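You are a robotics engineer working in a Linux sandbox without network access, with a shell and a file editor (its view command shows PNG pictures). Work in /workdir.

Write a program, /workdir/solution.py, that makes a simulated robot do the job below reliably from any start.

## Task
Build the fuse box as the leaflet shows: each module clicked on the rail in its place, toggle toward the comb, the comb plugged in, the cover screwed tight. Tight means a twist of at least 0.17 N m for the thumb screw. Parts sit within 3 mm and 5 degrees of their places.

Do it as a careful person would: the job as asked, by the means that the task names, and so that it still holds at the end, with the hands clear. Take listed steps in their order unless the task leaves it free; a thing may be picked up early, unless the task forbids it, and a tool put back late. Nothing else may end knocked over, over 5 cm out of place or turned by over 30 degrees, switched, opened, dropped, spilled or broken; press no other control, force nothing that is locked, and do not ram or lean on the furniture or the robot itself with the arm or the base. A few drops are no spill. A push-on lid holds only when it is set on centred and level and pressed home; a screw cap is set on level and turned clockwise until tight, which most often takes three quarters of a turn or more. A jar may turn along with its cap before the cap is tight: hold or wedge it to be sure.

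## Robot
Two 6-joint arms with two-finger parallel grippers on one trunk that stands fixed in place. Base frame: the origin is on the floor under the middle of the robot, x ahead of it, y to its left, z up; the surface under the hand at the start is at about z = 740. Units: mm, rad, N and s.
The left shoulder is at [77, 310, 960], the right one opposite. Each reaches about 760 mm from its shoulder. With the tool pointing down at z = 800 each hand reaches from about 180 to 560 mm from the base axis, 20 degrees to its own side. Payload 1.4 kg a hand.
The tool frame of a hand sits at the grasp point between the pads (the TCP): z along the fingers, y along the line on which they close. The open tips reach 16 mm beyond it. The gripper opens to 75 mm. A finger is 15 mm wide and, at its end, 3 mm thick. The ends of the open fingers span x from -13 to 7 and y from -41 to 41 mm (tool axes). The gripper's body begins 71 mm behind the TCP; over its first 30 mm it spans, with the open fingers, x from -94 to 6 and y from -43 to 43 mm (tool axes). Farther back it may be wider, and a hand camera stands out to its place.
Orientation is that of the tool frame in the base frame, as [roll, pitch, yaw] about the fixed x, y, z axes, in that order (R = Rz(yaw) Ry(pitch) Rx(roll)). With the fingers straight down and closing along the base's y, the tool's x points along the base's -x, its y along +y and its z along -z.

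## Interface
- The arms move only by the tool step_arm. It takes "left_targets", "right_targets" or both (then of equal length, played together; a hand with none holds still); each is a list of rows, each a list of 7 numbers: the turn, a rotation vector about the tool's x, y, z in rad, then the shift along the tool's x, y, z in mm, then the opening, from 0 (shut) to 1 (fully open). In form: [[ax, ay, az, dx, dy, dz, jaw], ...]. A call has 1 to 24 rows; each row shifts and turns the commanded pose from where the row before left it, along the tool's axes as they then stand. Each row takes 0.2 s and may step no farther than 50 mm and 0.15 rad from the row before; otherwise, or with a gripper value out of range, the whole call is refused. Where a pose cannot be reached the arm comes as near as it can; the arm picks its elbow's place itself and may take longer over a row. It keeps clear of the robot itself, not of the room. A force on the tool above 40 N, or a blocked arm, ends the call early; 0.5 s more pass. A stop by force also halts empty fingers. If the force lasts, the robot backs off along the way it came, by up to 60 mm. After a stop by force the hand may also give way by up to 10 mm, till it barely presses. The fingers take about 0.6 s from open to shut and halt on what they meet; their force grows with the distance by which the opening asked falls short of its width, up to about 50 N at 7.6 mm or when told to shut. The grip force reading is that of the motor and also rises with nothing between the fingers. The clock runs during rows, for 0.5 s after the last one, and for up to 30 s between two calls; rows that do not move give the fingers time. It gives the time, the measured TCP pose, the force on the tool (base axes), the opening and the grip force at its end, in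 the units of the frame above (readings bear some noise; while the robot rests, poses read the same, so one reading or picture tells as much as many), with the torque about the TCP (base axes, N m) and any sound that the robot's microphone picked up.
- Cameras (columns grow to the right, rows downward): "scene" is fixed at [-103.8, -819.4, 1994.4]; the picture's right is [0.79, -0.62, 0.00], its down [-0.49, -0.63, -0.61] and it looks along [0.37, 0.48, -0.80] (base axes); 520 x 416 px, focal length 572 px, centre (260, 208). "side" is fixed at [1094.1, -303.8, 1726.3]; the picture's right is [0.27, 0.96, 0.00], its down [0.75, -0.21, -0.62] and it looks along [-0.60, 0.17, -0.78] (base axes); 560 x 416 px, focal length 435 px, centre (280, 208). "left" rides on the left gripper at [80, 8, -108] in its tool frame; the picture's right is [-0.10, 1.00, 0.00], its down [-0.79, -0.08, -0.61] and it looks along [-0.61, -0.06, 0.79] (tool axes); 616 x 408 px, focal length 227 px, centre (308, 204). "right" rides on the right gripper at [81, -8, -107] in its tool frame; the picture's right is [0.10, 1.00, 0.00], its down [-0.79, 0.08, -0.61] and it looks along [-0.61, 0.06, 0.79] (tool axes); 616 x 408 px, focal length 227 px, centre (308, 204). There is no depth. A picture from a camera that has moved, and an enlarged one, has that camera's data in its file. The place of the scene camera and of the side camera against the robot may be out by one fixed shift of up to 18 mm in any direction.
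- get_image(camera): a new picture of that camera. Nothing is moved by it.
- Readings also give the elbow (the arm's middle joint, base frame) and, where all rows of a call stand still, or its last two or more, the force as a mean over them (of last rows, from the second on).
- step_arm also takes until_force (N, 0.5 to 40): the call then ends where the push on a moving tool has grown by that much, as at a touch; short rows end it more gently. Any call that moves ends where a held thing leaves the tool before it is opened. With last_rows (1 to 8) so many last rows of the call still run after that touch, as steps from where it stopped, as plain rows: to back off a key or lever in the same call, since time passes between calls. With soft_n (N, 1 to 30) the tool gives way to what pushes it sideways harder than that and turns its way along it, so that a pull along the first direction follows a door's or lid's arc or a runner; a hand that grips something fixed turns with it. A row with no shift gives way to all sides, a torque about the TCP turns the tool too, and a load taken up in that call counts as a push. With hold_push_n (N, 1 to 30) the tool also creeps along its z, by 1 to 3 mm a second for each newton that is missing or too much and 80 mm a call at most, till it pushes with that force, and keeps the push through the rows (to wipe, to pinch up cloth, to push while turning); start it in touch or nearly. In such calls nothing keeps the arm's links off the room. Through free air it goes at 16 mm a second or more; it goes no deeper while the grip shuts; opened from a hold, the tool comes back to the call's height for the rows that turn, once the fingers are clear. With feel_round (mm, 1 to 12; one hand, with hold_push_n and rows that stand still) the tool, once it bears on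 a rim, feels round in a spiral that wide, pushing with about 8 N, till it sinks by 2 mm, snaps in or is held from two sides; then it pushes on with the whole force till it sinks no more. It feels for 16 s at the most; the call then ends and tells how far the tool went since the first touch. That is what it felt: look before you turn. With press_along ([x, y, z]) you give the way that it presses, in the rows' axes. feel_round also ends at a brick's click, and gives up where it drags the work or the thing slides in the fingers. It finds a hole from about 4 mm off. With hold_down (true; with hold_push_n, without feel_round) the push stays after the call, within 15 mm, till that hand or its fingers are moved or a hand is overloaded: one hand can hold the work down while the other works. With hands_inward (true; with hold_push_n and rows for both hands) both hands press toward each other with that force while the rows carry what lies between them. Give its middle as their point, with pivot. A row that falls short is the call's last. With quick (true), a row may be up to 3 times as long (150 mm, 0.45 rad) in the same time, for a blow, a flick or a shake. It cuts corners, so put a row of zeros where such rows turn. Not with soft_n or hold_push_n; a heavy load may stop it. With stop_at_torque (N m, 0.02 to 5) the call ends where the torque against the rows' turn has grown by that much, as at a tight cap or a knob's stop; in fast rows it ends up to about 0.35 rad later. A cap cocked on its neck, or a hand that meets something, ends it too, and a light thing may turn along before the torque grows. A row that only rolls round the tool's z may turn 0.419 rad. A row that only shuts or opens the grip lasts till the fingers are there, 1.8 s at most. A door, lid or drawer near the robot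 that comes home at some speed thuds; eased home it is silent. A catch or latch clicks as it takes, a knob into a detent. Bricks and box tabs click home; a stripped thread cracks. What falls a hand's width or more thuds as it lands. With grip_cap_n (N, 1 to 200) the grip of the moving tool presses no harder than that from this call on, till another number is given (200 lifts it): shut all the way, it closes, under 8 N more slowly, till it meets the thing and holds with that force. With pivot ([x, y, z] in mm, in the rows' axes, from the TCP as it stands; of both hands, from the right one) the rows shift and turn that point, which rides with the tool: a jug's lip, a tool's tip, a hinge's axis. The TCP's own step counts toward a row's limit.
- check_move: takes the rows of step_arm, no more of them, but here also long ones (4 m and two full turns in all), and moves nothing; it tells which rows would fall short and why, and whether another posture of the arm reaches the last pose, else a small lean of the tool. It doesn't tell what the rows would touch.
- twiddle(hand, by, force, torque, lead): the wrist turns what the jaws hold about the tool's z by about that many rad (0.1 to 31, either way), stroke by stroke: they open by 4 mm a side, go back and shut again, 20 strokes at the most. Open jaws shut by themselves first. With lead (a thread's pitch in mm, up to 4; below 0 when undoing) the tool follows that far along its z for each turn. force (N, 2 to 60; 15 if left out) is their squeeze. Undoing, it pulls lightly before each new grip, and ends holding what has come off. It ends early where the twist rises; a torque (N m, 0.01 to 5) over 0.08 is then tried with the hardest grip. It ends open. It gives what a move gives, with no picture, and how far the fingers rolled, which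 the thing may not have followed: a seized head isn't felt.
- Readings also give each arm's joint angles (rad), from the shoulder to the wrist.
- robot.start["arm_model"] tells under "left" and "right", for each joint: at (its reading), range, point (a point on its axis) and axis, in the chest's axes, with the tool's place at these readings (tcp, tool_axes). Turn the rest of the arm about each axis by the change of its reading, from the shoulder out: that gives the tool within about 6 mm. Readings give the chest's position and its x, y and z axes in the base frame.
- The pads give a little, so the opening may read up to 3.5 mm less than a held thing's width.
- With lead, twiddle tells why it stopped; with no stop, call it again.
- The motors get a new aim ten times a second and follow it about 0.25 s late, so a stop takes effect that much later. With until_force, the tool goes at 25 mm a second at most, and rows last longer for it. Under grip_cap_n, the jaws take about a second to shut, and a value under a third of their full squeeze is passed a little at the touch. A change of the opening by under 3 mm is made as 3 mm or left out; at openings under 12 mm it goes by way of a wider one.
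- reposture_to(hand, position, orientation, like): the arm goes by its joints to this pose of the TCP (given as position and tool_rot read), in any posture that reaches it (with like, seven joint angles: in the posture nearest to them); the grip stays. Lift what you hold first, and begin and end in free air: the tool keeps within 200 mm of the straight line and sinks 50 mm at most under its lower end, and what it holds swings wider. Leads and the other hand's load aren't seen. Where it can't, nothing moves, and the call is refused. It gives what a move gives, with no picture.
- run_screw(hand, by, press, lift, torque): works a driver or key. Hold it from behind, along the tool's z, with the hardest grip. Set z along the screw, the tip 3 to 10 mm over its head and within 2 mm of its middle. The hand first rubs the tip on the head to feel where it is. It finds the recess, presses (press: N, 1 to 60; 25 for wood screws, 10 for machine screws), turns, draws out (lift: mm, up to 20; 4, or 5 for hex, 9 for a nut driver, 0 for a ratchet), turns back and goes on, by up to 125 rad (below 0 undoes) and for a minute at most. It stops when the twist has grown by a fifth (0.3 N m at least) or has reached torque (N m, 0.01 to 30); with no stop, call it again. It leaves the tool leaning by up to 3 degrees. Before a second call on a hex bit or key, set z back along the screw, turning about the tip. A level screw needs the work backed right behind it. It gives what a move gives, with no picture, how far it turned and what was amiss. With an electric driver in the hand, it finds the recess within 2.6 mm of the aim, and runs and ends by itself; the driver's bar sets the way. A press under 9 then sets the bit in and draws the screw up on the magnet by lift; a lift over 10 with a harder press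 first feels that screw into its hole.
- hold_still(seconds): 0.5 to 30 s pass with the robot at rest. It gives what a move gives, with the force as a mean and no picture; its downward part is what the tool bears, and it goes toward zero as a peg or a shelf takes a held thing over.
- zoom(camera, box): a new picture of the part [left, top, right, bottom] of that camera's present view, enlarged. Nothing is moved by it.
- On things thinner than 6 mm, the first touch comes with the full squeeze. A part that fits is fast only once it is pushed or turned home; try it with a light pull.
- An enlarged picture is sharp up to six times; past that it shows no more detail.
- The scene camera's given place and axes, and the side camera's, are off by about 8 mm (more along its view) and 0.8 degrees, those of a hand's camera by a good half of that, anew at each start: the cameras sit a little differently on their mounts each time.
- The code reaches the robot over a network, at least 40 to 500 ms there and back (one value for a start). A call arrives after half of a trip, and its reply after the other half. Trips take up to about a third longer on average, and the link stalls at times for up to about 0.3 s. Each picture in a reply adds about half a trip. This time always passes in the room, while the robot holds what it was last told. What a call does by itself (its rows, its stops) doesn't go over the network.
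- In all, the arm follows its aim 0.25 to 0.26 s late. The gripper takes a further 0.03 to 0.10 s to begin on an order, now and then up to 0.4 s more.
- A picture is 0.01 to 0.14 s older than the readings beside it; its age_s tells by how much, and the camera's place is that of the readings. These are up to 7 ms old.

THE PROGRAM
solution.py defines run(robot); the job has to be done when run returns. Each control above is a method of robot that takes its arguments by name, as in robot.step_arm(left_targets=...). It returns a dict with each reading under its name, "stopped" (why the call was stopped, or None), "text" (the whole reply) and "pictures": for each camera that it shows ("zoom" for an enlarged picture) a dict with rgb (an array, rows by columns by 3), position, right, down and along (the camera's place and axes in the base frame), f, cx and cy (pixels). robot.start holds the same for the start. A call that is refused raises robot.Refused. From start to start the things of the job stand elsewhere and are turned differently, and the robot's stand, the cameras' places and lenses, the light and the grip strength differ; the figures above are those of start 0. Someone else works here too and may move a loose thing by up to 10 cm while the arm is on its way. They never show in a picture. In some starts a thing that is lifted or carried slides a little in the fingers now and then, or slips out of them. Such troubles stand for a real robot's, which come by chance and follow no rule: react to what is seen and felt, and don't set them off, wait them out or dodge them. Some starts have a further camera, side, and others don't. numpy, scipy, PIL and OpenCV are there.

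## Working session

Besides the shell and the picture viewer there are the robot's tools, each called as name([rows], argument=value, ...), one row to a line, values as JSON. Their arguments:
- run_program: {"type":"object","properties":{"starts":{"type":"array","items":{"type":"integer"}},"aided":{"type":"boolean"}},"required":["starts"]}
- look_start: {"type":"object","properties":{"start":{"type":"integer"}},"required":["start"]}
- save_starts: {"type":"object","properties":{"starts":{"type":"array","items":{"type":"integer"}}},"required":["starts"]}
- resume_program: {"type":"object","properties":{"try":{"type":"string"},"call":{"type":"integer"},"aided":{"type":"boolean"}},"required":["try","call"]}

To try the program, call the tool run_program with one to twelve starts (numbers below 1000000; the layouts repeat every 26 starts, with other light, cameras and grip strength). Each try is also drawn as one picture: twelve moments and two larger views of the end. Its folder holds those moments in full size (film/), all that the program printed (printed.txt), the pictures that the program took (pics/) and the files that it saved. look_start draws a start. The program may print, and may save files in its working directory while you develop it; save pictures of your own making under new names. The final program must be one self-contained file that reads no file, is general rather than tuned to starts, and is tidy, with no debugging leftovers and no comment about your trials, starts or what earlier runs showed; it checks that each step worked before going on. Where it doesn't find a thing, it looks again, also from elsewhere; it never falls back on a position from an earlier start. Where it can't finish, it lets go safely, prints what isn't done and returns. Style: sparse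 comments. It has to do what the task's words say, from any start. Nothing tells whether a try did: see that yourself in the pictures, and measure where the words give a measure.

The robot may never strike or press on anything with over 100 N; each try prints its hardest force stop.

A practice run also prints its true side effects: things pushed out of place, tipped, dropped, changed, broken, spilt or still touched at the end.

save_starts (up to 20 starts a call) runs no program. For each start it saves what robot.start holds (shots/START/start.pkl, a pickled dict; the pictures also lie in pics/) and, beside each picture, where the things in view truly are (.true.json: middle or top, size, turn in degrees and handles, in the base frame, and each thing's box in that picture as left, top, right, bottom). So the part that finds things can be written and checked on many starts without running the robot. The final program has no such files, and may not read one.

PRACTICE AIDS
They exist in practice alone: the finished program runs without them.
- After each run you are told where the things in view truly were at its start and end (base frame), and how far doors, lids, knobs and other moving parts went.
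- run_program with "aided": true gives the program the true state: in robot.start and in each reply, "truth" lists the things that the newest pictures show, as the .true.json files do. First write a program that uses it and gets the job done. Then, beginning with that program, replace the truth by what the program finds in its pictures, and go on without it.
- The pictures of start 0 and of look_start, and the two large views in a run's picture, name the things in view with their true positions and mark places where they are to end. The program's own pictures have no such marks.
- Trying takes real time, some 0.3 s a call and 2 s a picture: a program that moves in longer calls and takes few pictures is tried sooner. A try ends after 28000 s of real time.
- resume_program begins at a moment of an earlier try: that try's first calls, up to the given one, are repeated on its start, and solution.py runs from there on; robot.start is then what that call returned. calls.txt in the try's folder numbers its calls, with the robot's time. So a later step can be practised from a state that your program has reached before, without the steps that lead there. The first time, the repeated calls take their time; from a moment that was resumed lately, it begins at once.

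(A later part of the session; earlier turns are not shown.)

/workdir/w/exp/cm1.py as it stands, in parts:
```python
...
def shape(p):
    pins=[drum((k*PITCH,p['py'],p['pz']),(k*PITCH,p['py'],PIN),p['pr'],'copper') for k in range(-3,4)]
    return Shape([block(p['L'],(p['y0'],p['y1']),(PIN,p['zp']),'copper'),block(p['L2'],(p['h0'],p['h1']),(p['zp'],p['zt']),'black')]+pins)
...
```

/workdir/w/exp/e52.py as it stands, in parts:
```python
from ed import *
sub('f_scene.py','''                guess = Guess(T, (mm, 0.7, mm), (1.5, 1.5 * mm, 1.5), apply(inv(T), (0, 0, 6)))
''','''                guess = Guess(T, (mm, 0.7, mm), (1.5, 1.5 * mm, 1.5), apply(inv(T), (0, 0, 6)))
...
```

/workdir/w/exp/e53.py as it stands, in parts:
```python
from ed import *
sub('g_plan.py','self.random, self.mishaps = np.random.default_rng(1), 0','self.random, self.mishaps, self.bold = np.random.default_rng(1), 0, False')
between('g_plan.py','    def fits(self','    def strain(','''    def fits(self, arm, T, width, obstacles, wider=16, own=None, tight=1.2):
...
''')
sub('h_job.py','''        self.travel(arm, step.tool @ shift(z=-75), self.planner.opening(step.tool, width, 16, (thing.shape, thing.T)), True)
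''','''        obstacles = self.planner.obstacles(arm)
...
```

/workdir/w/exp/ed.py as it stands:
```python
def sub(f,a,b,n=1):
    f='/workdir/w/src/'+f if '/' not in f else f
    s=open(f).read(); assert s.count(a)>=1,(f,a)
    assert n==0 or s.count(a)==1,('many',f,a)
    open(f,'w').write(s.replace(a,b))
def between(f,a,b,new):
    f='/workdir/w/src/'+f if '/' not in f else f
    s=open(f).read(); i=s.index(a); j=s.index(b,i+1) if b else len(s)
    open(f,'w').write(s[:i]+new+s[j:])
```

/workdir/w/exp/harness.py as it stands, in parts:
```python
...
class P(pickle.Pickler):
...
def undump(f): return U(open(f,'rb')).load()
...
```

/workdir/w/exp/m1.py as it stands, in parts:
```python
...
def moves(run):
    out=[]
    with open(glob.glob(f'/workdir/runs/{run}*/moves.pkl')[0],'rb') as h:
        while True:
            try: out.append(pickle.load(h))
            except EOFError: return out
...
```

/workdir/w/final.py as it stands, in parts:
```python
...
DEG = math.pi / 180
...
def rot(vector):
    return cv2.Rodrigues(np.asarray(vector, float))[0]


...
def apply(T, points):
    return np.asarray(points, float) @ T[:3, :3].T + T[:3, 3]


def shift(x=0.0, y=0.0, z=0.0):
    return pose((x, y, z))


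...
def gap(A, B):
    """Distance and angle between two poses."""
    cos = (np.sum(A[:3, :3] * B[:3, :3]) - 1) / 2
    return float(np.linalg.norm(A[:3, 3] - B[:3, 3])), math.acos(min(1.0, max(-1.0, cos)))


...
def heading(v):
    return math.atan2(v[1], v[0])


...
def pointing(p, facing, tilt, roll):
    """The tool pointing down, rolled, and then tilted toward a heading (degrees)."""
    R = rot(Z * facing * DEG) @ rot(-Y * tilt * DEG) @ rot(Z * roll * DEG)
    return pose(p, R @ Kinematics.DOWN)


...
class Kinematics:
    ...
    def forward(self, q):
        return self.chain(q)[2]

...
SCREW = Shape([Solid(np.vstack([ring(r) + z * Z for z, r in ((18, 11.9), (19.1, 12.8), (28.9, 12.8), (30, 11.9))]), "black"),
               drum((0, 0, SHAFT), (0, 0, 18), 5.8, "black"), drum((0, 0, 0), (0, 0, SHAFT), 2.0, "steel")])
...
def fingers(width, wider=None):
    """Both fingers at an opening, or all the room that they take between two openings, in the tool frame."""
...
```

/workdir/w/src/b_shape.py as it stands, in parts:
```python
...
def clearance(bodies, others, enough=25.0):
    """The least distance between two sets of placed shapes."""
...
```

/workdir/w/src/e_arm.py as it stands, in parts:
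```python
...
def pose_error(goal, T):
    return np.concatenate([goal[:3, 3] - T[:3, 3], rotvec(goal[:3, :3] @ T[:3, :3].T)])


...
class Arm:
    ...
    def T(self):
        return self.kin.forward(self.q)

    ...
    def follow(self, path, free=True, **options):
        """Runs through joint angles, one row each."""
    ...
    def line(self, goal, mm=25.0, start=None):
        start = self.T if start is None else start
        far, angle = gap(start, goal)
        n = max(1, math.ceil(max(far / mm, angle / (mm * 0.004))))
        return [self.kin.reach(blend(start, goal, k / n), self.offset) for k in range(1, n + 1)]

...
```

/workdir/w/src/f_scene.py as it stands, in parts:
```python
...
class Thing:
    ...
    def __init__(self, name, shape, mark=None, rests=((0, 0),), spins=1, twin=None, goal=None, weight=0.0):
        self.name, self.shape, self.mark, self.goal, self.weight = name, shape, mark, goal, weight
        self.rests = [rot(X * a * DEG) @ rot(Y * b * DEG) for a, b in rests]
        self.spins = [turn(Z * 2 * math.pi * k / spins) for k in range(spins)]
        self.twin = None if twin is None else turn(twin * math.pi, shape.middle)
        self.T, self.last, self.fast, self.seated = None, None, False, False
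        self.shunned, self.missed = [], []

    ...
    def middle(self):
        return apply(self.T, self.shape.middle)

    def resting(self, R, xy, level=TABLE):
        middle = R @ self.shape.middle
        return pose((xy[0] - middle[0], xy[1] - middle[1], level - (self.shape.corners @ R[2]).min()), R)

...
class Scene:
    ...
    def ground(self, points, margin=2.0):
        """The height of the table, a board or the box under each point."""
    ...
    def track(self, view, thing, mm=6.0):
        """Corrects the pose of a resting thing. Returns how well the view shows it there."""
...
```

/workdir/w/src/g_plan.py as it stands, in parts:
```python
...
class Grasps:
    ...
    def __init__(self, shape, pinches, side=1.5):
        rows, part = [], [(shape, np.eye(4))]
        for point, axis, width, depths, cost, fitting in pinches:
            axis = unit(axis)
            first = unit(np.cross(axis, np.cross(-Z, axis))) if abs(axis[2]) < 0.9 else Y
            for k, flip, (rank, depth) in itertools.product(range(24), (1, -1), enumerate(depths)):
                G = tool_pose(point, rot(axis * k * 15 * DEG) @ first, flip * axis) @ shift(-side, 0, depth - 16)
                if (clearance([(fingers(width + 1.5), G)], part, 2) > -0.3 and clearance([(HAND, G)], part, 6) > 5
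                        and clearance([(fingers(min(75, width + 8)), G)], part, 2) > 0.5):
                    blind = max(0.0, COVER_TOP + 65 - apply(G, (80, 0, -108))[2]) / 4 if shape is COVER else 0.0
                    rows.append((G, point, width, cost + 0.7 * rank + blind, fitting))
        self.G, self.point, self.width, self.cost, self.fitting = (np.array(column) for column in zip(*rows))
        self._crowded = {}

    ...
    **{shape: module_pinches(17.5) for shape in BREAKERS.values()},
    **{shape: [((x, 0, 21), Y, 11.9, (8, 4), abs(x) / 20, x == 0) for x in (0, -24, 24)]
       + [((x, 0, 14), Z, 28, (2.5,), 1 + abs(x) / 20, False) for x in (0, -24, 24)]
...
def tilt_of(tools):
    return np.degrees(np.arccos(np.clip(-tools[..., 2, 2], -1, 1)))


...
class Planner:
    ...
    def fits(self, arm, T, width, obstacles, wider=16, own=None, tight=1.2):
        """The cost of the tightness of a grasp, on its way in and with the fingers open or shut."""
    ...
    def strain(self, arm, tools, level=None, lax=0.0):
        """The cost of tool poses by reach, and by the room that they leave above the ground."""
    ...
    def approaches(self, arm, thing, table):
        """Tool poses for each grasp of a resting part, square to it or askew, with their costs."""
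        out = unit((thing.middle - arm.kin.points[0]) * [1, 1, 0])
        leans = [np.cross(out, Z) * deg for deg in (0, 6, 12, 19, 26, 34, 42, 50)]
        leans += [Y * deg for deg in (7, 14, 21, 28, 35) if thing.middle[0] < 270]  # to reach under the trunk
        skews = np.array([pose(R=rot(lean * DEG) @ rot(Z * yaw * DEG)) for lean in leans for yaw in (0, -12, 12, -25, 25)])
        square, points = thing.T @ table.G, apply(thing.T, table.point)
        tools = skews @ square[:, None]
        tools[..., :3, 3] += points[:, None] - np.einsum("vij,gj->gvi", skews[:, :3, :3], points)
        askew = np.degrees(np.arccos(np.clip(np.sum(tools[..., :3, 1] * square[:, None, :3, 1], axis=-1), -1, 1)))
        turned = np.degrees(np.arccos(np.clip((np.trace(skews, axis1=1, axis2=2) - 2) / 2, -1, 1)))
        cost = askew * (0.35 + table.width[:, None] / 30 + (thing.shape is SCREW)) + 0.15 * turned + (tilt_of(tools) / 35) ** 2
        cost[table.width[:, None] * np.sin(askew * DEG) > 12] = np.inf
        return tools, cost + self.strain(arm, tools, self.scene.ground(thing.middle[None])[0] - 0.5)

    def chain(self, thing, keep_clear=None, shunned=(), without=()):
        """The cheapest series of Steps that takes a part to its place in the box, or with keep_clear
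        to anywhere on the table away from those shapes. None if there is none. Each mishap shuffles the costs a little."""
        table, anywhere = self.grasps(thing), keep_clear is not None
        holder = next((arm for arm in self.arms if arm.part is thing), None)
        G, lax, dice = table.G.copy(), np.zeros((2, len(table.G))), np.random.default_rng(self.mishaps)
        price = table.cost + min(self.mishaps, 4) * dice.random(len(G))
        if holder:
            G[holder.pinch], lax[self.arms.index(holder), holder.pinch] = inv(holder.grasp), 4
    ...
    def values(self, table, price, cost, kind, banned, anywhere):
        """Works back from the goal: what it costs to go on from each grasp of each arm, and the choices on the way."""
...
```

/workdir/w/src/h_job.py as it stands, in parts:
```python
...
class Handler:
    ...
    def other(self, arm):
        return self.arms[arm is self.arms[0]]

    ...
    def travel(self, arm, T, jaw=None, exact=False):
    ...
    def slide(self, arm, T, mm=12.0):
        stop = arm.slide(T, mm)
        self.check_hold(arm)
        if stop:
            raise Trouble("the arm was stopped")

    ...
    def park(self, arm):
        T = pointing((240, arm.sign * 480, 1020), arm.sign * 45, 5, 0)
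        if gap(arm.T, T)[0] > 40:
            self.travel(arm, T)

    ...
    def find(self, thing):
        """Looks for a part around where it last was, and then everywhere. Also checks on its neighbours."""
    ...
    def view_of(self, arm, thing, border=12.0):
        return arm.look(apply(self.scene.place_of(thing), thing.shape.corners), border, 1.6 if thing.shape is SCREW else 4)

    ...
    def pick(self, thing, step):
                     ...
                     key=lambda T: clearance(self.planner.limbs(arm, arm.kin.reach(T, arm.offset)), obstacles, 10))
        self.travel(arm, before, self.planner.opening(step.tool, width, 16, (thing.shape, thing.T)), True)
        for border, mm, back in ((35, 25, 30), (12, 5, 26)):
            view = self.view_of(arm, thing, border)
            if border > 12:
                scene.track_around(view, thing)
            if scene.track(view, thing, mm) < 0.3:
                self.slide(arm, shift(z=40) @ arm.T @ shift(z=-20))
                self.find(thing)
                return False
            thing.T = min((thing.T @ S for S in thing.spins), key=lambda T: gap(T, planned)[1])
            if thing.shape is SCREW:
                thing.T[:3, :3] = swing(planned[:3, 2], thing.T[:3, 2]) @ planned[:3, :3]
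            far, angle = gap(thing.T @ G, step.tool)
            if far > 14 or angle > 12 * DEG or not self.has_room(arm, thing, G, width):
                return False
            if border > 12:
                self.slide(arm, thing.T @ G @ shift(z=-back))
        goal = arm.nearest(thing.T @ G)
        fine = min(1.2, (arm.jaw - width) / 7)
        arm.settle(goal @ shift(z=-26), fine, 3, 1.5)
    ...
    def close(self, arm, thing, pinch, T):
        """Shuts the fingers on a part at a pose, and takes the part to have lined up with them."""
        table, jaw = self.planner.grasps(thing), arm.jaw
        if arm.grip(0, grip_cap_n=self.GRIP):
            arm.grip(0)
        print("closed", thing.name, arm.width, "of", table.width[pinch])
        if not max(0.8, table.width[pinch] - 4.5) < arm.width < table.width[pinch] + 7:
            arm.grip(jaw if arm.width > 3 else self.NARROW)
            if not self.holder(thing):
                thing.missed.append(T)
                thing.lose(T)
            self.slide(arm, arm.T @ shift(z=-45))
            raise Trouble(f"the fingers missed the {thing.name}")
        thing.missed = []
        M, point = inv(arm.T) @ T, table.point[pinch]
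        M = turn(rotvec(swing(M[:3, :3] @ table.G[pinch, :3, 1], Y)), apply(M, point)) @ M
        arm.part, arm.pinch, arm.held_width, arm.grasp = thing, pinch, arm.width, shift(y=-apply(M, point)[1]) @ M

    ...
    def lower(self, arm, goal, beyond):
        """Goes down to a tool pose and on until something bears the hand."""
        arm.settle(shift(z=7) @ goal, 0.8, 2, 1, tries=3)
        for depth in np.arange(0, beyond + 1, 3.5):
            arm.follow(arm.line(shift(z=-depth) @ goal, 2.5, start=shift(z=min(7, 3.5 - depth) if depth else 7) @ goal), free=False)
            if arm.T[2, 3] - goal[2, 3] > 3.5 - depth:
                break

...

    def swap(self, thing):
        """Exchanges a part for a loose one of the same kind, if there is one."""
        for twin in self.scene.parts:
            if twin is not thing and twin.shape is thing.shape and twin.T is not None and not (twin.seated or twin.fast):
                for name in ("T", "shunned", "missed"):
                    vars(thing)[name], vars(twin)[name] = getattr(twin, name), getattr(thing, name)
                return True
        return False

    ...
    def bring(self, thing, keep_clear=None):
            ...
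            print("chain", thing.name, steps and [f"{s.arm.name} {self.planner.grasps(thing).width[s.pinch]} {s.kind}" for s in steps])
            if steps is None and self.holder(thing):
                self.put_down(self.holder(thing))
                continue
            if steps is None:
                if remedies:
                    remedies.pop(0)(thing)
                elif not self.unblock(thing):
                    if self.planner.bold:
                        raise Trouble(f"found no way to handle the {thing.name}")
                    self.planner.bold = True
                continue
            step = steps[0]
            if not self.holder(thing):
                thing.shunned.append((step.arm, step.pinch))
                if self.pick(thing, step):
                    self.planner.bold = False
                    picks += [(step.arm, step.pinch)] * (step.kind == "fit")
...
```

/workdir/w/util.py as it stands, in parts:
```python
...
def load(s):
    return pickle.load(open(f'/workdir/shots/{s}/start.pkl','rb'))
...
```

```bash
cd /workdir/w; cat src/i_build.py
```

```text
from h_job import *

# ---------------------------------------------------------------- the job

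class Job(Mover):
    PUSHES = (8, 13, 18, 22, 26, 30)
    TWIST = 0.32
    surveyed, reviews, doubted = False, 0, ()

    def sight(self, arm):
        """Looks at the held part and its place. Returns the tool pose that would put it there."""
        thing = arm.part
        goal = (self.box_under_cover(arm) if thing is self.scene.cover else self.box_under_part(arm)) @ thing.goal
        if thing.shape is SCREW:
            held = arm.T @ arm.grasp
            goal[:3, :3] = swing(held[:3, 2], goal[:3, 2]) @ held[:3, :3]
        return min((goal @ S @ inv(arm.grasp) for S in thing.spins), key=lambda T: gap(T, arm.T)[1])

    def box_under_part(self, arm):
        scene, thing = self.scene, arm.part
        wide = arm.look()
        B = scene.see_box(wide)
        if B is None:
            raise Trouble("the box was not seen")
        both = np.vstack([apply(T, thing.shape.corners) for T in (B @ thing.goal, arm.T @ arm.grasp)])
        view = arm.look(both, 14, 1.8 if thing.shape is SCREW else 3.0)
        scene.see_held(view)
        seen = Guess(scene.box.T, 2.0, 0.3, apply(thing.goal, thing.shape.middle), B)
        fit([(v, scene.assembly, seen, scene.loose(1.0)) for v in (wide, view)], 2)
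        snap(view, [(scene.assembly, seen.T, scene.loose(1.0))], "sight")
        return seen.T

    def box_under_cover(self, arm):
        """The held cover hides the box, but for the modules that show dimly through its window."""
        scene = self.scene
        wide, view = arm.look(), arm.look(apply(arm.T @ arm.grasp, WINDOW), 14, 3.0)
        scene.see_held(wide)
        held = Guess(arm.T @ arm.grasp, 1.0, 0.4, WINDOW.mean(axis=0))
        fit([(v, COVER, held, []) for v in (wide, view)], 2)
        arm.grasp = inv(arm.T) @ held.T
        light = view.sample(view.project(apply(held.T, np.linspace(WINDOW[0], WINDOW[-1], 60)[5:-5, None]))).max(axis=-1)
        view.balance(view.gains * np.clip(140 / np.percentile(light, 80), 1, 3.5))
        others, found = scene.loose(1.0), []
        for mm in (3, 9):
            seen = Guess(scene.box.T, 4, (0.5, 0.5, 0.8), (0, RAIL_Y, SEAT + NOSE))
            for reach in (mm, 2):
                fit([(view, scene.assembly, seen, others)], reach)
            found.append((agreement(view, scene.assembly, seen.T, others), seen.T))
        (score, count), B = max(found, key=lambda f: f[0])
        print("under cover", score, count, np.percentile(light, 80), held.offset() * [1, 1, 1, 57, 57, 57], seen.offset() * [1, 1, 1, 57, 57, 57])
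        snap(view, [(scene.assembly, B, others), (COVER, held.T, [])], "sight")
        if score < 0.3 or count < 40:
            raise Trouble("the box was not seen under the cover")
        return B

    @staticmethod
    def miss(arm, goal):
        """Where the held part is against its place: shift and turn in base axes."""
        return pose_error(arm.T @ arm.grasp, goal @ arm.grasp)

    def align(self, arm, goal, height, aside=(0, 0, 0), tolerance=0.6, arc=0.0):
        """Brings the held part to a height over its place, by sight. Returns the tool pose that puts it there."""
        lift = arm.arc(arc) @ shift(z=height) @ shift(*self.scene.box.T[:3, :3] @ aside)
        deg = min(0.6, 50 / arm.part.shape.radius) if arm.part.shape is not SCREW else 1.5
        for _ in range(4):
            arm.settle(lift @ goal, tolerance, 1.0, deg, arm.grasp[:3, 3], tries=4)
            self.check_hold(arm)
            goal = self.sight(arm)
            miss = self.miss(arm, arm.nearest(lift @ goal, arm.grasp[:3, 3]))
            print("aligned", height, miss * [1, 1, 1, 57, 57, 57])
            if np.abs(miss[:2]).max() < 1.6 * tolerance and miss[2] > -3 and np.abs(miss[3:]).max() < 1.7 * deg * DEG:
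                break
        if np.abs(miss[:3]).max() > 4.5:
            raise Trouble(f"the {arm.part.name} could not be lined up with its place")
        return goal

    def approach(self, step, height, aside=(0, 0, 0)):
        arm = step.arm
        self.park(self.other(arm))
        self.travel(arm, shift(z=height + 30) @ step.end @ inv(arm.grasp), exact=True)
        if not self.see_grip(arm):
            raise Trouble(f"the {arm.part.name} is held the wrong way round")
        goal = self.sight(arm)
        above = shift(z=height + 1) @ shift(*self.scene.box.T[:3, :3] @ aside) @ goal
        if np.linalg.norm((above - arm.T)[:2, 3]) > 30:
            raise Trouble("the box has been moved")
        if gap(shift(z=29) @ above, arm.T)[0] > 7:
            self.slide(arm, shift(z=29) @ above, 8)
        self.creep(arm, above, 8)
        return goal

    def feed(self, arm, goal, rim, bottom=-3.0):
        """Lowers the held part in short steps until it is borne. Returns its height over its place."""
        wanted = self.miss(arm, goal)[2]
        while wanted > bottom:
            wanted -= 2.5
            arm.follow(arm.line(shift(z=wanted) @ goal, 3), free=wanted > rim)
            self.check_hold(arm)
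            print("  feed", wanted, self.miss(arm, goal) * [1, 1, 1, 57, 57, 57], arm.force)
            if self.miss(arm, goal)[2] > wanted + 5:
                break
        return self.miss(arm, goal)[2]

    def press(self, arm, forces):
        """Pushes down ever harder until something clicks. Returns whether it did."""
        base, arm.heard = arm.aim, ""
        for force in forces:
            stop = arm.push(-force * Z, base)
            print("  press", force, self.miss(arm, self.scene.box.T @ arm.part.goal @ inv(arm.grasp))[:3], arm.force)
            if stop or arm.heard:
                break
        if not stop:
            arm.send([base])
        return bool(arm.heard)

    def enter(self, arm, goal, rim, depth, ways=(Y, -Y, X, -X), click=False):
        """Gets the held part past the rim of its place, down to a depth or until it clicks. Where it stays on the rim, tries beside."""
        for k, aside in enumerate([0 * Y, 0 * Y] + [mm * way for mm in (0.8, 1.5) for way in ways]):
            goal = self.align(arm, goal, rim, aside, 0.5, 3.0)
            arm.dip(5.5)
            print("  dip", aside, self.miss(arm, goal) * [1, 1, 1, 57, 57, 57], arm.force)
            if self.feed(arm, goal, rim) > min(depth, rim - 2.5):
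                if self.press(arm, (3, 6)) and click:
                    return goal
                goal = self.sight(arm)
                print("  stuck", self.miss(arm, goal) * [1, 1, 1, 57, 57, 57])
            height = self.miss(arm, goal)[2]
            if click and height < (rim + 1 if k else depth) and self.press(arm, self.PUSHES):
                return goal
            if not click and height < depth:
                return goal
            self.slide(arm, shift(z=rim + 5) @ goal, 3)
            if click and self.miss(arm, goal)[2] < rim:
                self.feed(arm, goal, rim)
                if self.press(arm, self.PUSHES):
                    return goal
        raise Trouble(f"the {arm.part.name} would not go into its place")

    def locate(self, arm, thing, B, guesses):
        """Fits a part near its place in the box. Returns how well it shows, and its shift and turn from that place."""
        others = self.scene.loose(1.0, [thing]) + [(self.scene.assembly, B, 0.0)]
        view = arm.look(apply(B @ thing.goal, thing.shape.corners), 25, 1.6 if thing.shape is SCREW else 3)
        found = []
        for T in guesses:
            guess = Guess(T, (0.8, 0.8, 3) if thing.shape is SCREW else 3, 2, thing.shape.middle)
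            fit([(view, thing.shape, guess, others)], 4)
            found.append((agreement(view, thing.shape, guess.T, others)[0], guess.T))
        score, thing.T = max(found, key=lambda f: f[0])
        middle = shift(*thing.shape.middle)
        off = min((pose_error(thing.T @ middle, B @ thing.goal @ S @ middle) for S in thing.spins), key=lambda e: np.linalg.norm(e[3:]))
        if -6 < off[2] < 0:  # it cannot lie deeper than its seat, and one view tells depth poorly
            ray = thing.middle - view.eye.T[:3, 3]
            off[:3] -= ray * off[2] / ray[2]
        print("inspect", thing.name, score, off * [1, 1, 1, 57, 57, 57])
        snap(view, [(thing.shape, thing.T, others)], "inspect")
        return score, off[:3], np.linalg.norm(off[3:5 if thing.shape is SCREW else 6])

    def see_box(self, arm):
        B = self.scene.see_box(arm.look(apply(self.scene.box.T, BOX.corners), 30))
        if B is None:
            raise Trouble("the box was not seen")
        return B

    def inspect(self, arm, thing, mm=2.6):
        """Checks by sight that a part sits in its place, and counts it as fitted if so."""
        self.scene.seat(thing, False)
        B = self.see_box(arm)
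        score, off, angle = self.locate(arm, thing, B, (B @ thing.goal, thing.T))
        if score < 0.25 and not thing.fast:
            thing.lose(thing.T)
        if score < 0.25 or np.linalg.norm(off) > mm or angle > 4 * DEG:
            raise Trouble(f"the {thing.name} does not sit in its place")
        self.scene.seat(thing)

    def review(self, thing):
        """Checks a part once more, from a new point of view each time."""
        self.reviews += 1
        if thing.seated or thing.T is None:
            thing.T = self.scene.box.T @ thing.goal
        arm = self.free_arm(thing.middle)
        self.park(self.other(arm))
        self.travel(arm, self.vantage(arm, thing.middle, (0, 50, -50)[self.reviews % 3], 190 + 1.2 * thing.shape.radius), 40)
        self.inspect(arm, thing, 3.0)

    def let_go(self, arm):
        """Lets go of a fitted part and checks it, in doubt also from elsewhere."""
        thing = arm.part
        self.release(arm, 8)
        try:
            self.inspect(arm, thing)
        except Trouble:
            self.review(thing)

    def fit_bar(self, step):
        arm, thing, rim = step.arm, step.arm.part, SOCKET_TOP - FLOOR
        self.enter(arm, self.approach(step, rim + 4), rim, 4)
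        self.press(arm, (5, 10))
        self.let_go(arm)

    def fit_module(self, step):
        """Comes down a little clear of the neighbour, closes up to it and clicks the module on the rail."""
        arm, thing, rim = step.arm, step.arm.part, RAIL_TOP - SEAT
        if thing is self.scene.module:
            goal = self.approach(step, 26, 2.5 * X)
        else:
            goal = self.align(arm, self.approach(step, 85, 5 * X), 83, 5 * X, 1.0)
            self.creep(arm, shift(z=26) @ shift(*3 * self.scene.box.T[:3, 0]) @ goal, 6)
        goal = self.align(arm, goal, 25)
        self.creep(arm, shift(z=rim + 5) @ goal, 3)
        self.enter(arm, goal, rim, rim - 0.6, (Y, -Y), click=True)
        thing.fast = True
        self.let_go(arm)

    def stand_comb(self, arm, tool):
        """Stands the comb on the modules between their holes, which tells its height and lean in the fingers."""
        self.feed(arm, tool, 0, -9)
        base = arm.aim
        if arm.push(-6 * Z, base) or arm.push(-11 * Z, base):
            raise Trouble("the arm was stopped")
        B = self.box_under_part(arm)
        T = inv(B) @ arm.T @ arm.grasp
        T = turn(rotvec(swing(T[:3, 0], T[:3, 0] * [1, 1, 0])), apply(T, COMB.middle)) @ T
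        T[2, 3] = SEAT + SHOULDER
        print("stood", pose_error(B @ T, arm.T @ arm.grasp) * [1, 1, 1, 57, 57, 57], T[:3, 3])
        arm.grasp = inv(arm.T) @ B @ T
        arm.send([base])
        self.slide(arm, shift(z=7) @ arm.T, 3)

    def fit_comb(self, step):
        arm, thing, between = step.arm, step.arm.part, -PITCH / 2 * X
        goal = self.align(arm, self.approach(step, PIN_HOLE + 8, between), PIN_HOLE + 6, between, 1.0)
        self.stand_comb(arm, shift(z=PIN_HOLE) @ shift(*self.scene.box.T[:3, :3] @ between) @ goal)
        goal = self.sight(arm)
        self.slide(arm, shift(z=PIN_HOLE + 5) @ goal, 3)
        self.enter(arm, goal, PIN_HOLE + 0.5, 3.5)
        self.press(arm, (5, 10))
        miss = self.miss(arm, self.sight(arm))
        print("plugged", miss * [1, 1, 1, 57, 57, 57])
        if miss[2] > 3.5:
            raise Trouble("the comb would not go into its place")
        self.let_go(arm)

    def fit_cover(self, step):
        arm, thing, rim = step.arm, step.arm.part, WALL_TOP - step.arm.part.goal[2, 3]
        goal = self.align(arm, self.approach(step, 56), 56, tolerance=2.6)
        self.creep(arm, shift(z=19) @ goal, 6)
        goal = self.align(arm, goal, 18, tolerance=1.0)
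        self.enter(arm, goal, rim, 3)
        self.release(arm, 8, 70)
        self.travel(arm, self.vantage(arm, self.scene.box.middle, 0, 380, 10))
        try:
            self.inspect(arm, thing, 3.0)
        except Trouble:
            self.review(thing)

    def fit_screw(self, step):
        arm, thing = step.arm, step.arm.part
        self.enter(arm, self.approach(step, SHAFT + 6), SHAFT, SHAFT - 5)
        self.press(arm, (4,))
        self.release(arm, 14)
        self.tighten(thing)

    @staticmethod
    def stroke(arm, point):
        """Tool poses over a point that roll the hand clockwise through most of its range."""
        T = pointing(point, heading(point - arm.kin.points[0]) / DEG, 0, 0)
        middle = arm.kin.inverse(T)[0][5] - arm.offset[5]
        return np.array([T @ turn(Z * (middle + angle)) for angle in np.linspace(-1.82, 1.82, 29)])

    def twist(self, arm, tools):
        """Rolls the gripped knob through tool poses. Returns the clockwise twist that the motors then give, or None without a hold."""
        stop = arm.follow([arm.kin.reach(T, arm.offset) for T in tools], free=False)
        if not 21 < arm.width < 27: print("knob width", arm.width)
        if stop:
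            arm.grip(42)
        return float(arm.reply[arm.name + "_moment"][2]) if 20 < arm.width < 28 else None

    def regrip(self, arm, tools, force):
        """Lets go of the knob, rolls back through tool poses and takes hold again."""
        arm.grip(42)
        arm.resync(arm.aim)
        if arm.follow([arm.kin.reach(shift(z=2) @ T, arm.offset) for T in tools]):
            raise Trouble("the arm was stopped")
        arm.settle(tools[-1], 1.2, 1.5, 1.5, tries=3)
        arm.grip(0, grip_cap_n=force)

    def tighten(self, thing):
        """Runs a screw down with a grip so light that it slips once the screw is home, then tightens it.
        The twist is counted beyond what the motors give while the screw still runs freely."""
        scene, grip = self.scene, (0, 0, SHAFT + 22.5)
        place = apply(scene.box.T @ thing.goal, grip)
        arm = max(self.arms, key=lambda a: a.kin.inverse(self.stroke(a, place), a.offset)[1].min())
        self.park(self.other(arm))
        self.travel(arm, shift(z=28) @ self.stroke(arm, place)[14], 42, True)
        B, off = self.see_screw(arm, thing)
        if not thing.fast and (off is None or not 2 < off[2] < 9.5):
            thing.lose(thing.T)
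            raise Trouble("the thumb screw does not stand in its hole")
        thing.fast = True
        tools = self.stroke(arm, apply(B @ thing.goal, grip) + (0 if off is None else off * [0.5, 0.5, 0]))
        self.creep(arm, shift(z=2) @ tools[14], 6)
        idle, tight, misses = [self.twist_in_air(arm, tools)], False, 0
        for k in range(18):
            self.regrip(arm, tools[::-1], 9)
            felt = [self.twist(arm, tools[1:21]), self.twist(arm, tools[21:])]
            print("stroke", k, felt, np.median(idle) * 100, pose_error(arm.T, tools[-1])[:3], arm.width)
            if None in felt:
                misses += 1
            elif np.mean(felt) < np.median(idle) + 0.07 and k < 13:
                idle += felt
            else:
                tight = self.twist_hard(arm, tools, np.median(idle))
            if tight or misses > 3:
                break
        arm.relax()
        arm.grip(42)
        self.slide(arm, shift(z=40) @ arm.T, 6)
        if tight:
            return self.inspect(arm, thing, 4.0)
        off = self.see_screw(arm, thing)[1]
        thing.fast = misses <= 3 if off is None else off[2] < 3.3
        raise Trouble("the thumb screw would not get tight")

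    def see_screw(self, arm, thing):
        """The pose of the box, and the shift of a screw from its tight place, or None if it is not in its hole."""
        B = self.see_box(arm)
        score, off, _ = self.locate(arm, thing, B, [shift(z=z) @ B @ thing.goal for z in (0, 3, 6)])
        return B, off if score > 0.25 and np.linalg.norm(off[:2]) < 4.5 else None

    def twist_hard(self, arm, tools, idle):
        """Turns with a firm grip, in small steps. Returns whether the screw is tight."""
        self.regrip(arm, tools[:15:-1], 24)
        for before, tool in zip(tools[16:], tools[17:]):
            twist = self.twist(arm, [blend(before, tool, 0.5), tool])
            print("  firm", twist and (twist - idle) * 100, pose_error(arm.T, tool)[:3])
            if twist is None or twist - idle > self.TWIST:
                return twist is not None
        return False

    def twist_in_air(self, arm, tools):
        """What the joints' friction alone makes the twist read."""
        arm.follow([arm.kin.reach(shift(z=2) @ T, arm.offset) for T in tools[15:]])
        return float(arm.reply[arm.name + "_moment"][2])

    def back_off(self, arm):
        """Draws a hand out from among things: a held part straight up, empty fingers back first."""
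        arm.resync(arm.motors)
        arm.relax()
        if arm.part and arm.pinch is None:
            self.put_down(arm)
        if not arm.part and 1.5 < arm.width and arm.jaw < arm.width - 3:
            arm.grip(min(75, arm.width + 10))
        for k in range(8):
            if self.planner.room(arm, arm.q, self.planner.obstacles(arm)) > 16:
                break
            may_click = arm.part in [self.scene.module] + self.scene.breakers
            try:
                move = self.slide if arm.part and not may_click else self.creep
                move(arm, shift(z=16) @ arm.T if arm.part or k > 1 else arm.T @ shift(z=-16), 5)
            except Trouble:
                if arm.part and may_click:
                    self.release(arm, 8)

    def find_box(self):
        """Makes sure of where the box stands."""
        scene = self.scene
        arm = self.free_arm(scene.box.middle)
        self.park(self.other(arm))
        self.travel(arm, self.vantage(arm, scene.box.middle, 0, 380))
        if scene.see_box(arm.look(), 25) is None:
            views, last = self.scans(self.SCANS, [arm]), scene.box.T
            scene.box.T = None
            scene.detect_box(views)
            if scene.box.T is None:
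                scene.box.T = last
                raise Trouble("the box was not found")
            scene.calibration.forget_box()
            scene.calibrate(views)

    def install(self, thing):
        scene = self.scene
        if not any(arm.part for arm in self.arms):
            self.station_box()
        if thing.fast:
            return self.tighten(thing) if thing in scene.screws else self.review(thing)
        if thing is scene.screws[0] and all(t.T is not None for t in scene.screws) and not self.holder(thing):
            if thing.middle[1] < scene.screws[1].middle[1]:
                self.swap(thing)
        step = self.bring(thing)
        if thing in scene.bars:
            self.fit_bar(step)
        elif thing in scene.screws:
            self.fit_screw(step)
        elif thing is scene.comb:
            self.fit_comb(step)
        elif thing is scene.cover:
            self.fit_cover(step)
        else:
            self.fit_module(step)

    def recover(self):
        """After a mishap: gets the hands clear, and looks whether the box and what lies loose in it have moved."""
        scene = self.scene
        for arm in sorted(self.arms, key=lambda a: a.part is None):
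            self.back_off(arm)
        if scene.box.T is not None:
            self.find_box()
            self.doubted = [t for t in scene.bars + [scene.comb] if t.seated and not scene.cover.seated]

    def next_step(self):
        """Does the next step of the leaflet. Returns False once none is left."""
        scene = self.scene
        if not self.surveyed:
            self.survey()
            self.surveyed = True
        thing = next((t for t in scene.parts if not t.seated), None)
        for arm in self.arms:
            if arm.part not in (None, thing):
                self.put_down(arm)
        if thing is scene.cover and thing.T is not None and clearance([(COVER, scene.place_of(thing))], [(BOX, scene.box.T)], 9) < 9:
            self.doubted = ()
        if thing is scene.cover and self.doubted and not self.holder(thing):
            self.review(self.doubted.pop())
        elif thing:
            self.install(thing)
        return thing is not None

    def build(self):
        """Fits the parts in the leaflet's order, and tries again after a mishap."""
        mishaps, shaken = collections.Counter(), False
        while max(mishaps.values(), default=0) < 8:
            stage = sum(t.seated for t in self.scene.parts)
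            self.planner.mishaps = mishaps[stage]
            try:
                if shaken:
                    shaken = False
                    self.recover()
                if not self.next_step():
                    return
            except Exception as why:
                if not isinstance(why, Trouble): print("TROUBLE crash", __import__("traceback").format_exc())
                print(f"TROUBLE Trying again: {why}.")
                mishaps[stage] += 1
                shaken = True

    def finish(self):
        """Puts down what is still held, takes the hands clear and tells what is not done."""
        for action, arm in itertools.product((self.put_down, self.back_off, self.park), self.arms):
            try:
                if arm.part or action != self.put_down:
                    action(arm)
            except Exception as why:
                print(f"TROUBLE While finishing: {why}.")
        left = [t.name for t in self.scene.parts if not t.seated]
        print("Not done: " + ", ".join(left) + "." if left else "The fuse box is built.")


def run(robot):
    job = Job(robot)
    job.build()
    job.finish()
```

```bash
cd /workdir/runs; awk -F'[][]' '$2>=784 && $2<=830' 050_start45/log.txt | cut -c1-170 | head -40; for f in 04[4-9]*/log.txt 05*/log.txt; do echo -n "$(dirname $f | cut -c1-3,10-) "; grep "under cover" $f | grep -v TROUBLE | awk '{printf "%s ", $4}'; echo; done | awk 'NF>1' | cut -c1-100
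```

```text
[784]   press 18 [-0.  -1.9  1.4] [ 0.1  0.1 26.6]
[785]   press 22 [-2.  -0.5 -3.9] [ 0.5 -0.2 29.8]
[786] STOP left stopped in row 3 (left hand): the arm was blocked; the commanded pose is now the measured one
[787]   press 26 [ 1.3 -6.   5.4] [ 0.9 -1.1  1.4]
[792] box left 0.52 off [0.4 0.  0.8 0.2 0.3 1.3]
[793] held yellow breaker 0.35 0.4 [ 2.2 -0.3 -1.1  0.2  2.1 -0.2]
[793] aligned 6.5 [-1.   1.8 -1.3  2.4  0.6  0.5]
[797] box left 0.54 off [-0.3 -0.1  0.1  0.8  1.3 -0.2]
[798] held yellow breaker 0.43 0.47 [0. 0. 0. 0. 0. 0.]
[798] aligned 6.5 [ 0.7  0.5  2.1  1.5  1.  -0.1]
[803] box left 0.5 off [ 0.5 -0.1  0.7 -0.   0.4  0.5]
[804] held yellow breaker 0.42 0.45 [0. 0. 0. 0. 0. 0.]
[804] aligned 6.5 [-1.2  0.7 -1.   1.8  1.2 -0.3]
[809] box left 0.52 off [0.3 0.1 0.5 0.6 0.3 1.3]
[810] held yellow breaker 0.43 0.46 [0. 0. 0. 0. 0. 0.]
[810] aligned 6.5 [-0.1 -0.2  1.   1.5  1.  -0.8]
[811]   dip [-0.  -0.8 -0. ] [-1.2  0.2  5.   1.7  1.1 -0.8] [-1.9  3.6  1.8]
[812]   feed 2.53 [-0.8 -0.8  1.5  0.2  0.2 -0. ] [  7.6 -12.1  -0.9]
[813]   feed 0.03 [-0.6 -1.1  1.5 -0.1 -0.1 -0. ] [  6.  -11.3  -0.2]
[814]   feed -2.47 [-0.7 -0.9  0.8 -0.1 -0.1 -0. ] [ 1.7 -4.7  6.7]
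[815]   feed -4.97 [-0.7 -1.   0.8 -0.1 -0.1 -0. ] [ 0.7 -3.7  7.6]
[816]   press 8 [-0.7 -0.2 -0.6] [ 0.1 -2.6 16.5]
[817] heard: snap
[817]   press 13 [-1.5  0.4 -2.9] [-2.9  0.9 20.9]
[824] box left 0.57 off [ 0.2 -0.5 -0.2 -0.4  0.5  0.8]
[825] inspect yellow breaker 0.59 [-0.  -0.3  0.3 -0.2 -0.1  0.1]
[825] == STATE yellow breaker t 1148.3 cpu 108.67 wall 1376.61
[825] chain red breaker ['left 44.8 fit']
[829] around breaker board 0.52 186 0.14 [-0.1  3.6 -0.8]
[829] track red breaker 0.6 [-0.7  0.1 -3.3] z 748.6
04413 0.35 0.34 0.34 0.35 0.34 0.33 0.32 
04418 0.41 0.43 0.46 0.46 0.46 0.46 0.48 
0442 0.37 0.38 0.36 0.39 0.39 0.39 0.36 0.36 
04422 0.38 0.37 0.38 0.38 0.38 0.38 0.37 
04424 0.44 0.45 0.48 0.5 0.5 0.49 0.49 
04425 0.49 0.49 0.38 0.38 0.38 0.44 0.41 
04426 0.43 0.43 0.46 0.47 0.48 0.52 0.48 0.49 
0443 0.35 0.38 0.37 0.4 0.41 0.39 0.37 0.39 0.38 0.39 
0444 0.47 0.43 0.44 0.44 0.45 
0448 0.39 0.39 0.35 0.37 0.35 0.36 0.39 0.37 
0449 0.44 0.41 0.36 0.42 0.4 
04727 0.38 0.3 0.32 0.35 0.33 0.34 0.34 0.37 
04728 0.38 0.43 0.44 0.42 0.41 
04729 0.41 0.35 0.35 0.41 0.36 0.39 0.38 
04730 0.44 0.48 0.41 0.42 0.44 0.44 
04733 0.45 0.41 0.42 0.42 0.44 0.43 0.41 
04734 0.39 0.38 0.38 0.37 0.36 0.36 0.38 
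04736 0.41 0.39 0.41 0.38 0.41 0.39 0.4 
05040 0.42 0.41 0.45 0.46 0.44 0.41 0.41 0.41 0.42 
05041 0.36 0.41 0.4 0.37 0.4 0.41 0.41 0.39 0.39 
05045 0.48 0.4 0.46 0.46 0.47 0.47 0.48 0.46 0.47 
05047 0.37 0.38 0.39 0.39 
05049 0.42 0.36 0.33 0.37 0.35 0.36 0.35 0.36 
05051 0.53 0.51 0.36 0.39 0.37 0.38 0.38 
05052 0.41 0.36 0.46 0.45 0.45 0.46 0.45 0.49 0.46 0.47 
05053 0.39 0.38 0.39 0.35 0.38 0.39 0.38 
05054 0.43 0.44 0.4 0.39 0.4 0.42 0.43 0.45 
05055 0.43 0.42 0.42 0.42 0.44 0.41 0.42 0.42 0.45 
05057 0.31 0.31 0.34 0.3 0.28 0.31 0.31 0.3 0.33 0.32 0.33 0.31 0.33 0.31 0.31 0.32 0.31 
```

```bash
cd /workdir/w/exp; cat > m58.py <<'E'
from harness import *
job,n=undump('/workdir/runs/050_start56/state696.pkl')
D=[]
for run in sorted(glob.glob('/workdir/runs/050_*')):
    h=open(run+'/moves.pkl','rb');rows={'left':[],'right':[]}
    while True:
        try: r=pickle.load(h)
        except EOFError: break
        if r[2] not in('follow','trim','dip') or r[3] not in (None,'comb','thumb screw') or r[11] or len(r[6])<2: continue
        a=job.arms[r[1]=='right'];T=a.kin.forward(r[7]);P=a.kin.chain(r[7])[0]
        way=np.sign(r[6][-1]-r[6][-2]);moved=(r[7]-r[4])*way>0.0015
        if r[2]=='trim': way*=np.abs(r[6][-1]-r[6][-2])>1e-5
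        rows[r[1]].append((np.linalg.norm((T[:3,3]-P[1])[:2]),np.linalg.norm((P[3]-P[1])[:2]),np.linalg.norm((T[:3,3]-P[2])[:2]),way,moved&(way!=0),(r[8]-r[7])*1000,r[2]))
    D+=list(rows.values())
def sim(j,L0,f,cpl=0.3,rate=(0.4,0.7)):
    E=[];R_=[]
    for rows in D:
        lead=np.array(L0,float)
        for row in rows:
            r,rw,re,way,moved,lag,kind=row
            if not moved[j]: continue
            k=int(way[j]>0);s=f(r,rw,re);e=lag[j]-lead[k]*s;E.append(e);R_.append(r)
            lead+=rate[kind=='trim']*np.clip(e/s,-15,15)*np.where(np.arange(2)==k,1,cpl);lead=np.clip(lead,np.array(L0)-14,np.array(L0)+14)
    E,R_=np.abs(E),np.array(R_);return 'med %.1f p90 %.1f | far med %.1f p90 %.1f'%(np.median(E),np.percentile(E,90),np.median(E[R_>540]),np.percentile(E[R_>540],90))
print('now',sim(1,(-31,26),lambda *a:1))
for cpl in (0.3,0,-0.3):
  for rate in ((0.4,0.7),(0.2,0.35),(0.1,0.15)):
    print('tcp',cpl,rate,sim(1,(-26,20),lambda r,rw,re:1+(r-385)/440,cpl,rate),' wrist',sim(1,(-26,20),lambda r,rw,re:1+(rw-370)/380,cpl,rate))
for j,L in((2,(-20,17)),(3,(-18,16)),(4,(-14,15))):
  for cpl in (0.3,0): print(j,cpl,sim(j,L,lambda *a:1,cpl),'slow',sim(j,L,lambda *a:1,cpl,(0.15,0.25)))
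E
python3 m58.py
```

```text
now med 3.7 p90 10.9 | far med 5.2 p90 12.8
tcp 0.3 (0.4, 0.7) med 3.1 p90 8.9 | far med 5.0 p90 12.4  wrist med 2.9 p90 8.0 | far med 4.5 p90 11.2
tcp 0.3 (0.2, 0.35) med 3.0 p90 8.8 | far med 4.3 p90 11.2  wrist med 2.8 p90 7.5 | far med 4.4 p90 10.7
tcp 0.3 (0.1, 0.15) med 3.0 p90 8.7 | far med 4.0 p90 11.5  wrist med 2.8 p90 7.4 | far med 4.2 p90 10.7
tcp 0 (0.4, 0.7) med 3.1 p90 8.8 | far med 4.6 p90 12.2  wrist med 2.9 p90 8.0 | far med 4.5 p90 11.0
tcp 0 (0.2, 0.35) med 3.0 p90 8.6 | far med 4.5 p90 11.1  wrist med 2.8 p90 7.5 | far med 4.4 p90 10.8
tcp 0 (0.1, 0.15) med 3.0 p90 8.6 | far med 4.1 p90 11.2  wrist med 2.8 p90 7.4 | far med 4.3 p90 10.5
tcp -0.3 (0.4, 0.7) med 3.0 p90 8.7 | far med 4.7 p90 12.4  wrist med 2.9 p90 7.9 | far med 4.6 p90 10.8
tcp -0.3 (0.2, 0.35) med 3.0 p90 8.5 | far med 4.3 p90 11.3  wrist med 2.8 p90 7.6 | far med 4.4 p90 10.8
tcp -0.3 (0.1, 0.15) med 3.0 p90 8.6 | far med 4.0 p90 11.1  wrist med 2.8 p90 7.4 | far med 4.2 p90 10.2
2 0.3 med 3.9 p90 11.4 | far med 7.9 p90 19.5 slow med 3.8 p90 11.0 | far med 7.1 p90 18.9
2 0 med 3.9 p90 11.6 | far med 8.2 p90 18.5 slow med 3.8 p90 10.9 | far med 7.2 p90 18.6
3 0.3 med 4.0 p90 11.1 | far med 5.6 p90 15.5 slow med 3.9 p90 11.0 | far med 5.0 p90 14.1
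3 0 med 4.0 p90 11.3 | far med 5.7 p90 15.7 slow med 3.8 p90 10.9 | far med 5.0 p90 14.1
4 0.3 med 3.6 p90 14.4 | far med 2.9 p90 8.3 slow med 3.4 p90 14.3 | far med 3.0 p90 7.6
4 0 med 3.6 p90 14.3 | far med 2.5 p90 8.3 slow med 3.3 p90 14.2 | far med 2.8 p90 7.7
```

```bash
cd /workdir/w; cp -r src src_bak8; cd exp; cat > ed51.py <<'E'
from ed import *
g='g_plan.py';h='h_job.py';f='f_scene.py';i='i_build.py'
sub(g,"rows.append((G, point, width, cost + 0.7 * rank + blind, fitting))","rows.append((G, point, width, rank, cost + 0.7 * rank + blind, fitting))")
sub(g,"self.G, self.point, self.width, self.cost, self.fitting =","self.G, self.point, self.width, self.shallow, self.cost, self.fitting =")
sub(g,"[((x, 0, 21), Y, 11.9, (8, 4), abs(x) / 20, x == 0)","[((x, 0, 17), Y, 11.9, (4, 0), abs(x) / 20, x == 0)")
sub(g,"cost = askew * (0.35 + table.width[:, None] / 30 + (thing.shape is SCREW)) + 0.15 * turned + (tilt_of(tools) / 35) ** 2\n",
"""cost = askew * (0.35 + table.width / 30 + table.shallow / 7 + (thing.shape is SCREW))[:, None] + 0.15 * turned + (tilt_of(tools) / 35) ** 2
        for T in thing.blind:
            cost += 10 * (np.sum(tools[..., :3, :3] * T[:3, :3], axis=(-2, -1)) > 1 + 2 * math.cos(35 * DEG))
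""")
sub(g,"    def chain(self, thing,",'''    def raking(self, thing):
        """A stroke of the shut fingers that draws a part toward the hands: the arm, its first tool pose and the shift. None if there is none."""
        obstacles, own = self.obstacles(self.arms[0], [thing], alone=True), [(thing.shape, thing.T)]
        skin, level, options = apply(thing.T, thing.shape.skin), self.scene.ground(thing.middle[None])[0], []
        home = heading((400, math.copysign(250, thing.middle[1]), 0) - thing.middle) / DEG
        for deg, length in itertools.product((0, -30, 30, -60, 60, -90, 90), (50, 30)):
            way = rot(Z * (home + deg) * DEG) @ X
            if any(clearance([(thing.shape, shift(*share * length * way + 5 * Z) @ thing.T)], obstacles, 3) < 2 for share in (0.5, 1)):
                continue
            for tilt, roll, hook in itertools.product(range(0, 56, 8), range(0, 360, 90), (8, 3, -5)):
                tip = thing.middle + (((skin - thing.middle) @ way).min() - hook) * way
                T = pointing((*tip[:2], level + 7), home + deg + 180, tilt, roll) @ shift(z=-16)
                while (depth := clearance([(fingers(4), T)], own, 1)) < 0:
                    T = shift(z=0.5 - depth) @ T
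                for arm in self.arms:
                    cost = self.strain(arm, np.array([T, shift(*length * way) @ T]), level).max()
                    options.append((cost + abs(deg) / 10 + tilt / 15 - hook / 2 - length / 10, arm, T, length * way))
        for cost, arm, T, stroke in sorted(options, key=lambda o: o[0]):
            if cost < np.inf and all(self.fits(arm, U, 4, obstacles, 0) < np.inf for U in (T, shift(*stroke) @ T)):
                return arm, T, stroke
        return None

    def chain(self, thing,''')
sub(f,"self.shunned, self.missed = [], []","self.shunned, self.missed, self.blind = [], [], []")
sub(h,"""                self.find(thing)
                return False
""","""                self.find(thing)
                if min(gap(thing.T @ S, planned)[0] for S in thing.spins) < 12:  # it is there, but glare hides it from this side
                    thing.blind.append(step.tool)
                return False
""")
sub(h,"        thing.missed = []\n","        thing.missed, thing.blind = [], []\n")
sub(h,'for name in ("T", "shunned", "missed"):','for name in ("T", "shunned", "missed", "blind"):')
sub(h,"    def swap(self, thing):",'''    def rake(self, thing):
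        """Draws a part that no grasp reaches toward the hands. Returns whether there was a way to try."""
        plan, planned = self.planner.raking(thing), thing.middle
        if plan is None:
            return False
        arm, tool, stroke = plan
        self.park(self.other(arm))
        self.travel(arm, shift(z=35) @ tool @ shift(z=-25), self.NARROW, True)
        if self.scene.track(self.view_of(arm, thing, 35), thing, 20) > 0.3 and np.linalg.norm(thing.middle - planned) < 14:
            tool = shift(*thing.middle - planned) @ tool
            self.slide(arm, shift(z=16) @ tool, 8)
            self.lower(arm, tool, 7)
            print("rake", pose_error(tool, arm.T) * [1, 1, 1, 57, 57, 57], stroke, tilt_of(tool))
            arm.follow(arm.line(shift(*stroke - 6 * Z) @ tool, 6, shift(z=-6) @ tool), free=False)
            print("raked", pose_error(tool, arm.T) * [1, 1, 1, 57, 57, 57])
            self.slide(arm, shift(z=45) @ arm.T, 8)
        self.find(thing)
        return True

    def swap(self, thing):''')
sub(h,"""                    if self.planner.bold:
                        raise""","""                    if self.planner.bold and not self.rake(thing):
                        raise""")
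sub(i,"if score < 0.3 or count < 40:","if score < 0.24 or count < 40:")
E
python3 ed51.py; cat > p9.py <<'E'
from harness import *
job,n=undump('/workdir/runs/050_start56/state727.pkl')
S,P=job.scene,job.planner
for t in S.things: t.blind=[]
th=S.bars[0];t0=time.time()
arm,T,stroke=P.raking(th);print(arm.name,T,stroke,tilt_of(T),th.middle,apply(T,(0,0,16)),time.time()-t0)
th.T=shift(*stroke*.7)@th.T;c=P.chain(th);print(c and [(s.arm.name,s.kind) for s in c])
th=S.comb
for x,y in ((215,-300),(195,-240),(200,330)):
  for yaw in (90,-90,70):
    th.T=th.resting(rot(Z*yaw*DEG)@th.rests[0],(x,y));t0=time.time();r=P.raking(th)
    print(x,y,yaw,P.chain(th) is not None,r and (r[0].name,r[2],tilt_of(r[1]).round(),apply(r[1],(0,0,16))),round(time.time()-t0))
E
python3 p9.py
```

```text
left [[  0.5  -0.6   0.7 746. ]
 [ -0.9  -0.3   0.3 432.9]
 [ -0.   -0.7  -0.7 766.6]
 [  0.    0.    0.    1. ]] [-44.2 -23.4   0. ] 48.0 [742.1 430.9 746. ] [756.5 438.5 755.9] 0.5341875553131104
[('left', np.str_('air')), ('right', np.str_('stand')), ('right', np.str_('fit'))]
215 -300 90 False ('right', array([48.3, 13. ,  0. ]), np.float64(32.0), array([ 182.2, -308.9,  752.4])) 5
215 -300 -90 True ('right', array([48.3, 13. ,  0. ]), np.float64(32.0), array([ 181. , -309.2,  751.6])) 2
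215 -300 70 True ('right', array([ 48.3, -12.8,   0. ]), np.float64(32.0), array([ 191.1, -293.6,  754.9])) 2
195 -240 90 False ('right', array([49.9, -2.4,  0. ]), np.float64(40.0), array([ 172.5, -238.9,  758.1])) 2
195 -240 -90 False ('right', array([49.9, -2.4,  0. ]), np.float64(40.0), array([ 172.3, -238.9,  757.7])) 2
195 -240 70 False ('right', array([49.9, -2.4,  0. ]), np.float64(40.0), array([ 172.2, -238.9,  758.3])) 3
200 330 90 False ('left', array([49.5,  7.1,  0. ]), np.float64(40.0), array([185.5, 327.9, 759.5])) 3
200 330 -90 False None 3
200 330 70 False ('left', array([ 27.9, -11.1,   0. ]), np.float64(40.0), array([184.6, 336.1, 758.3])) 2
```

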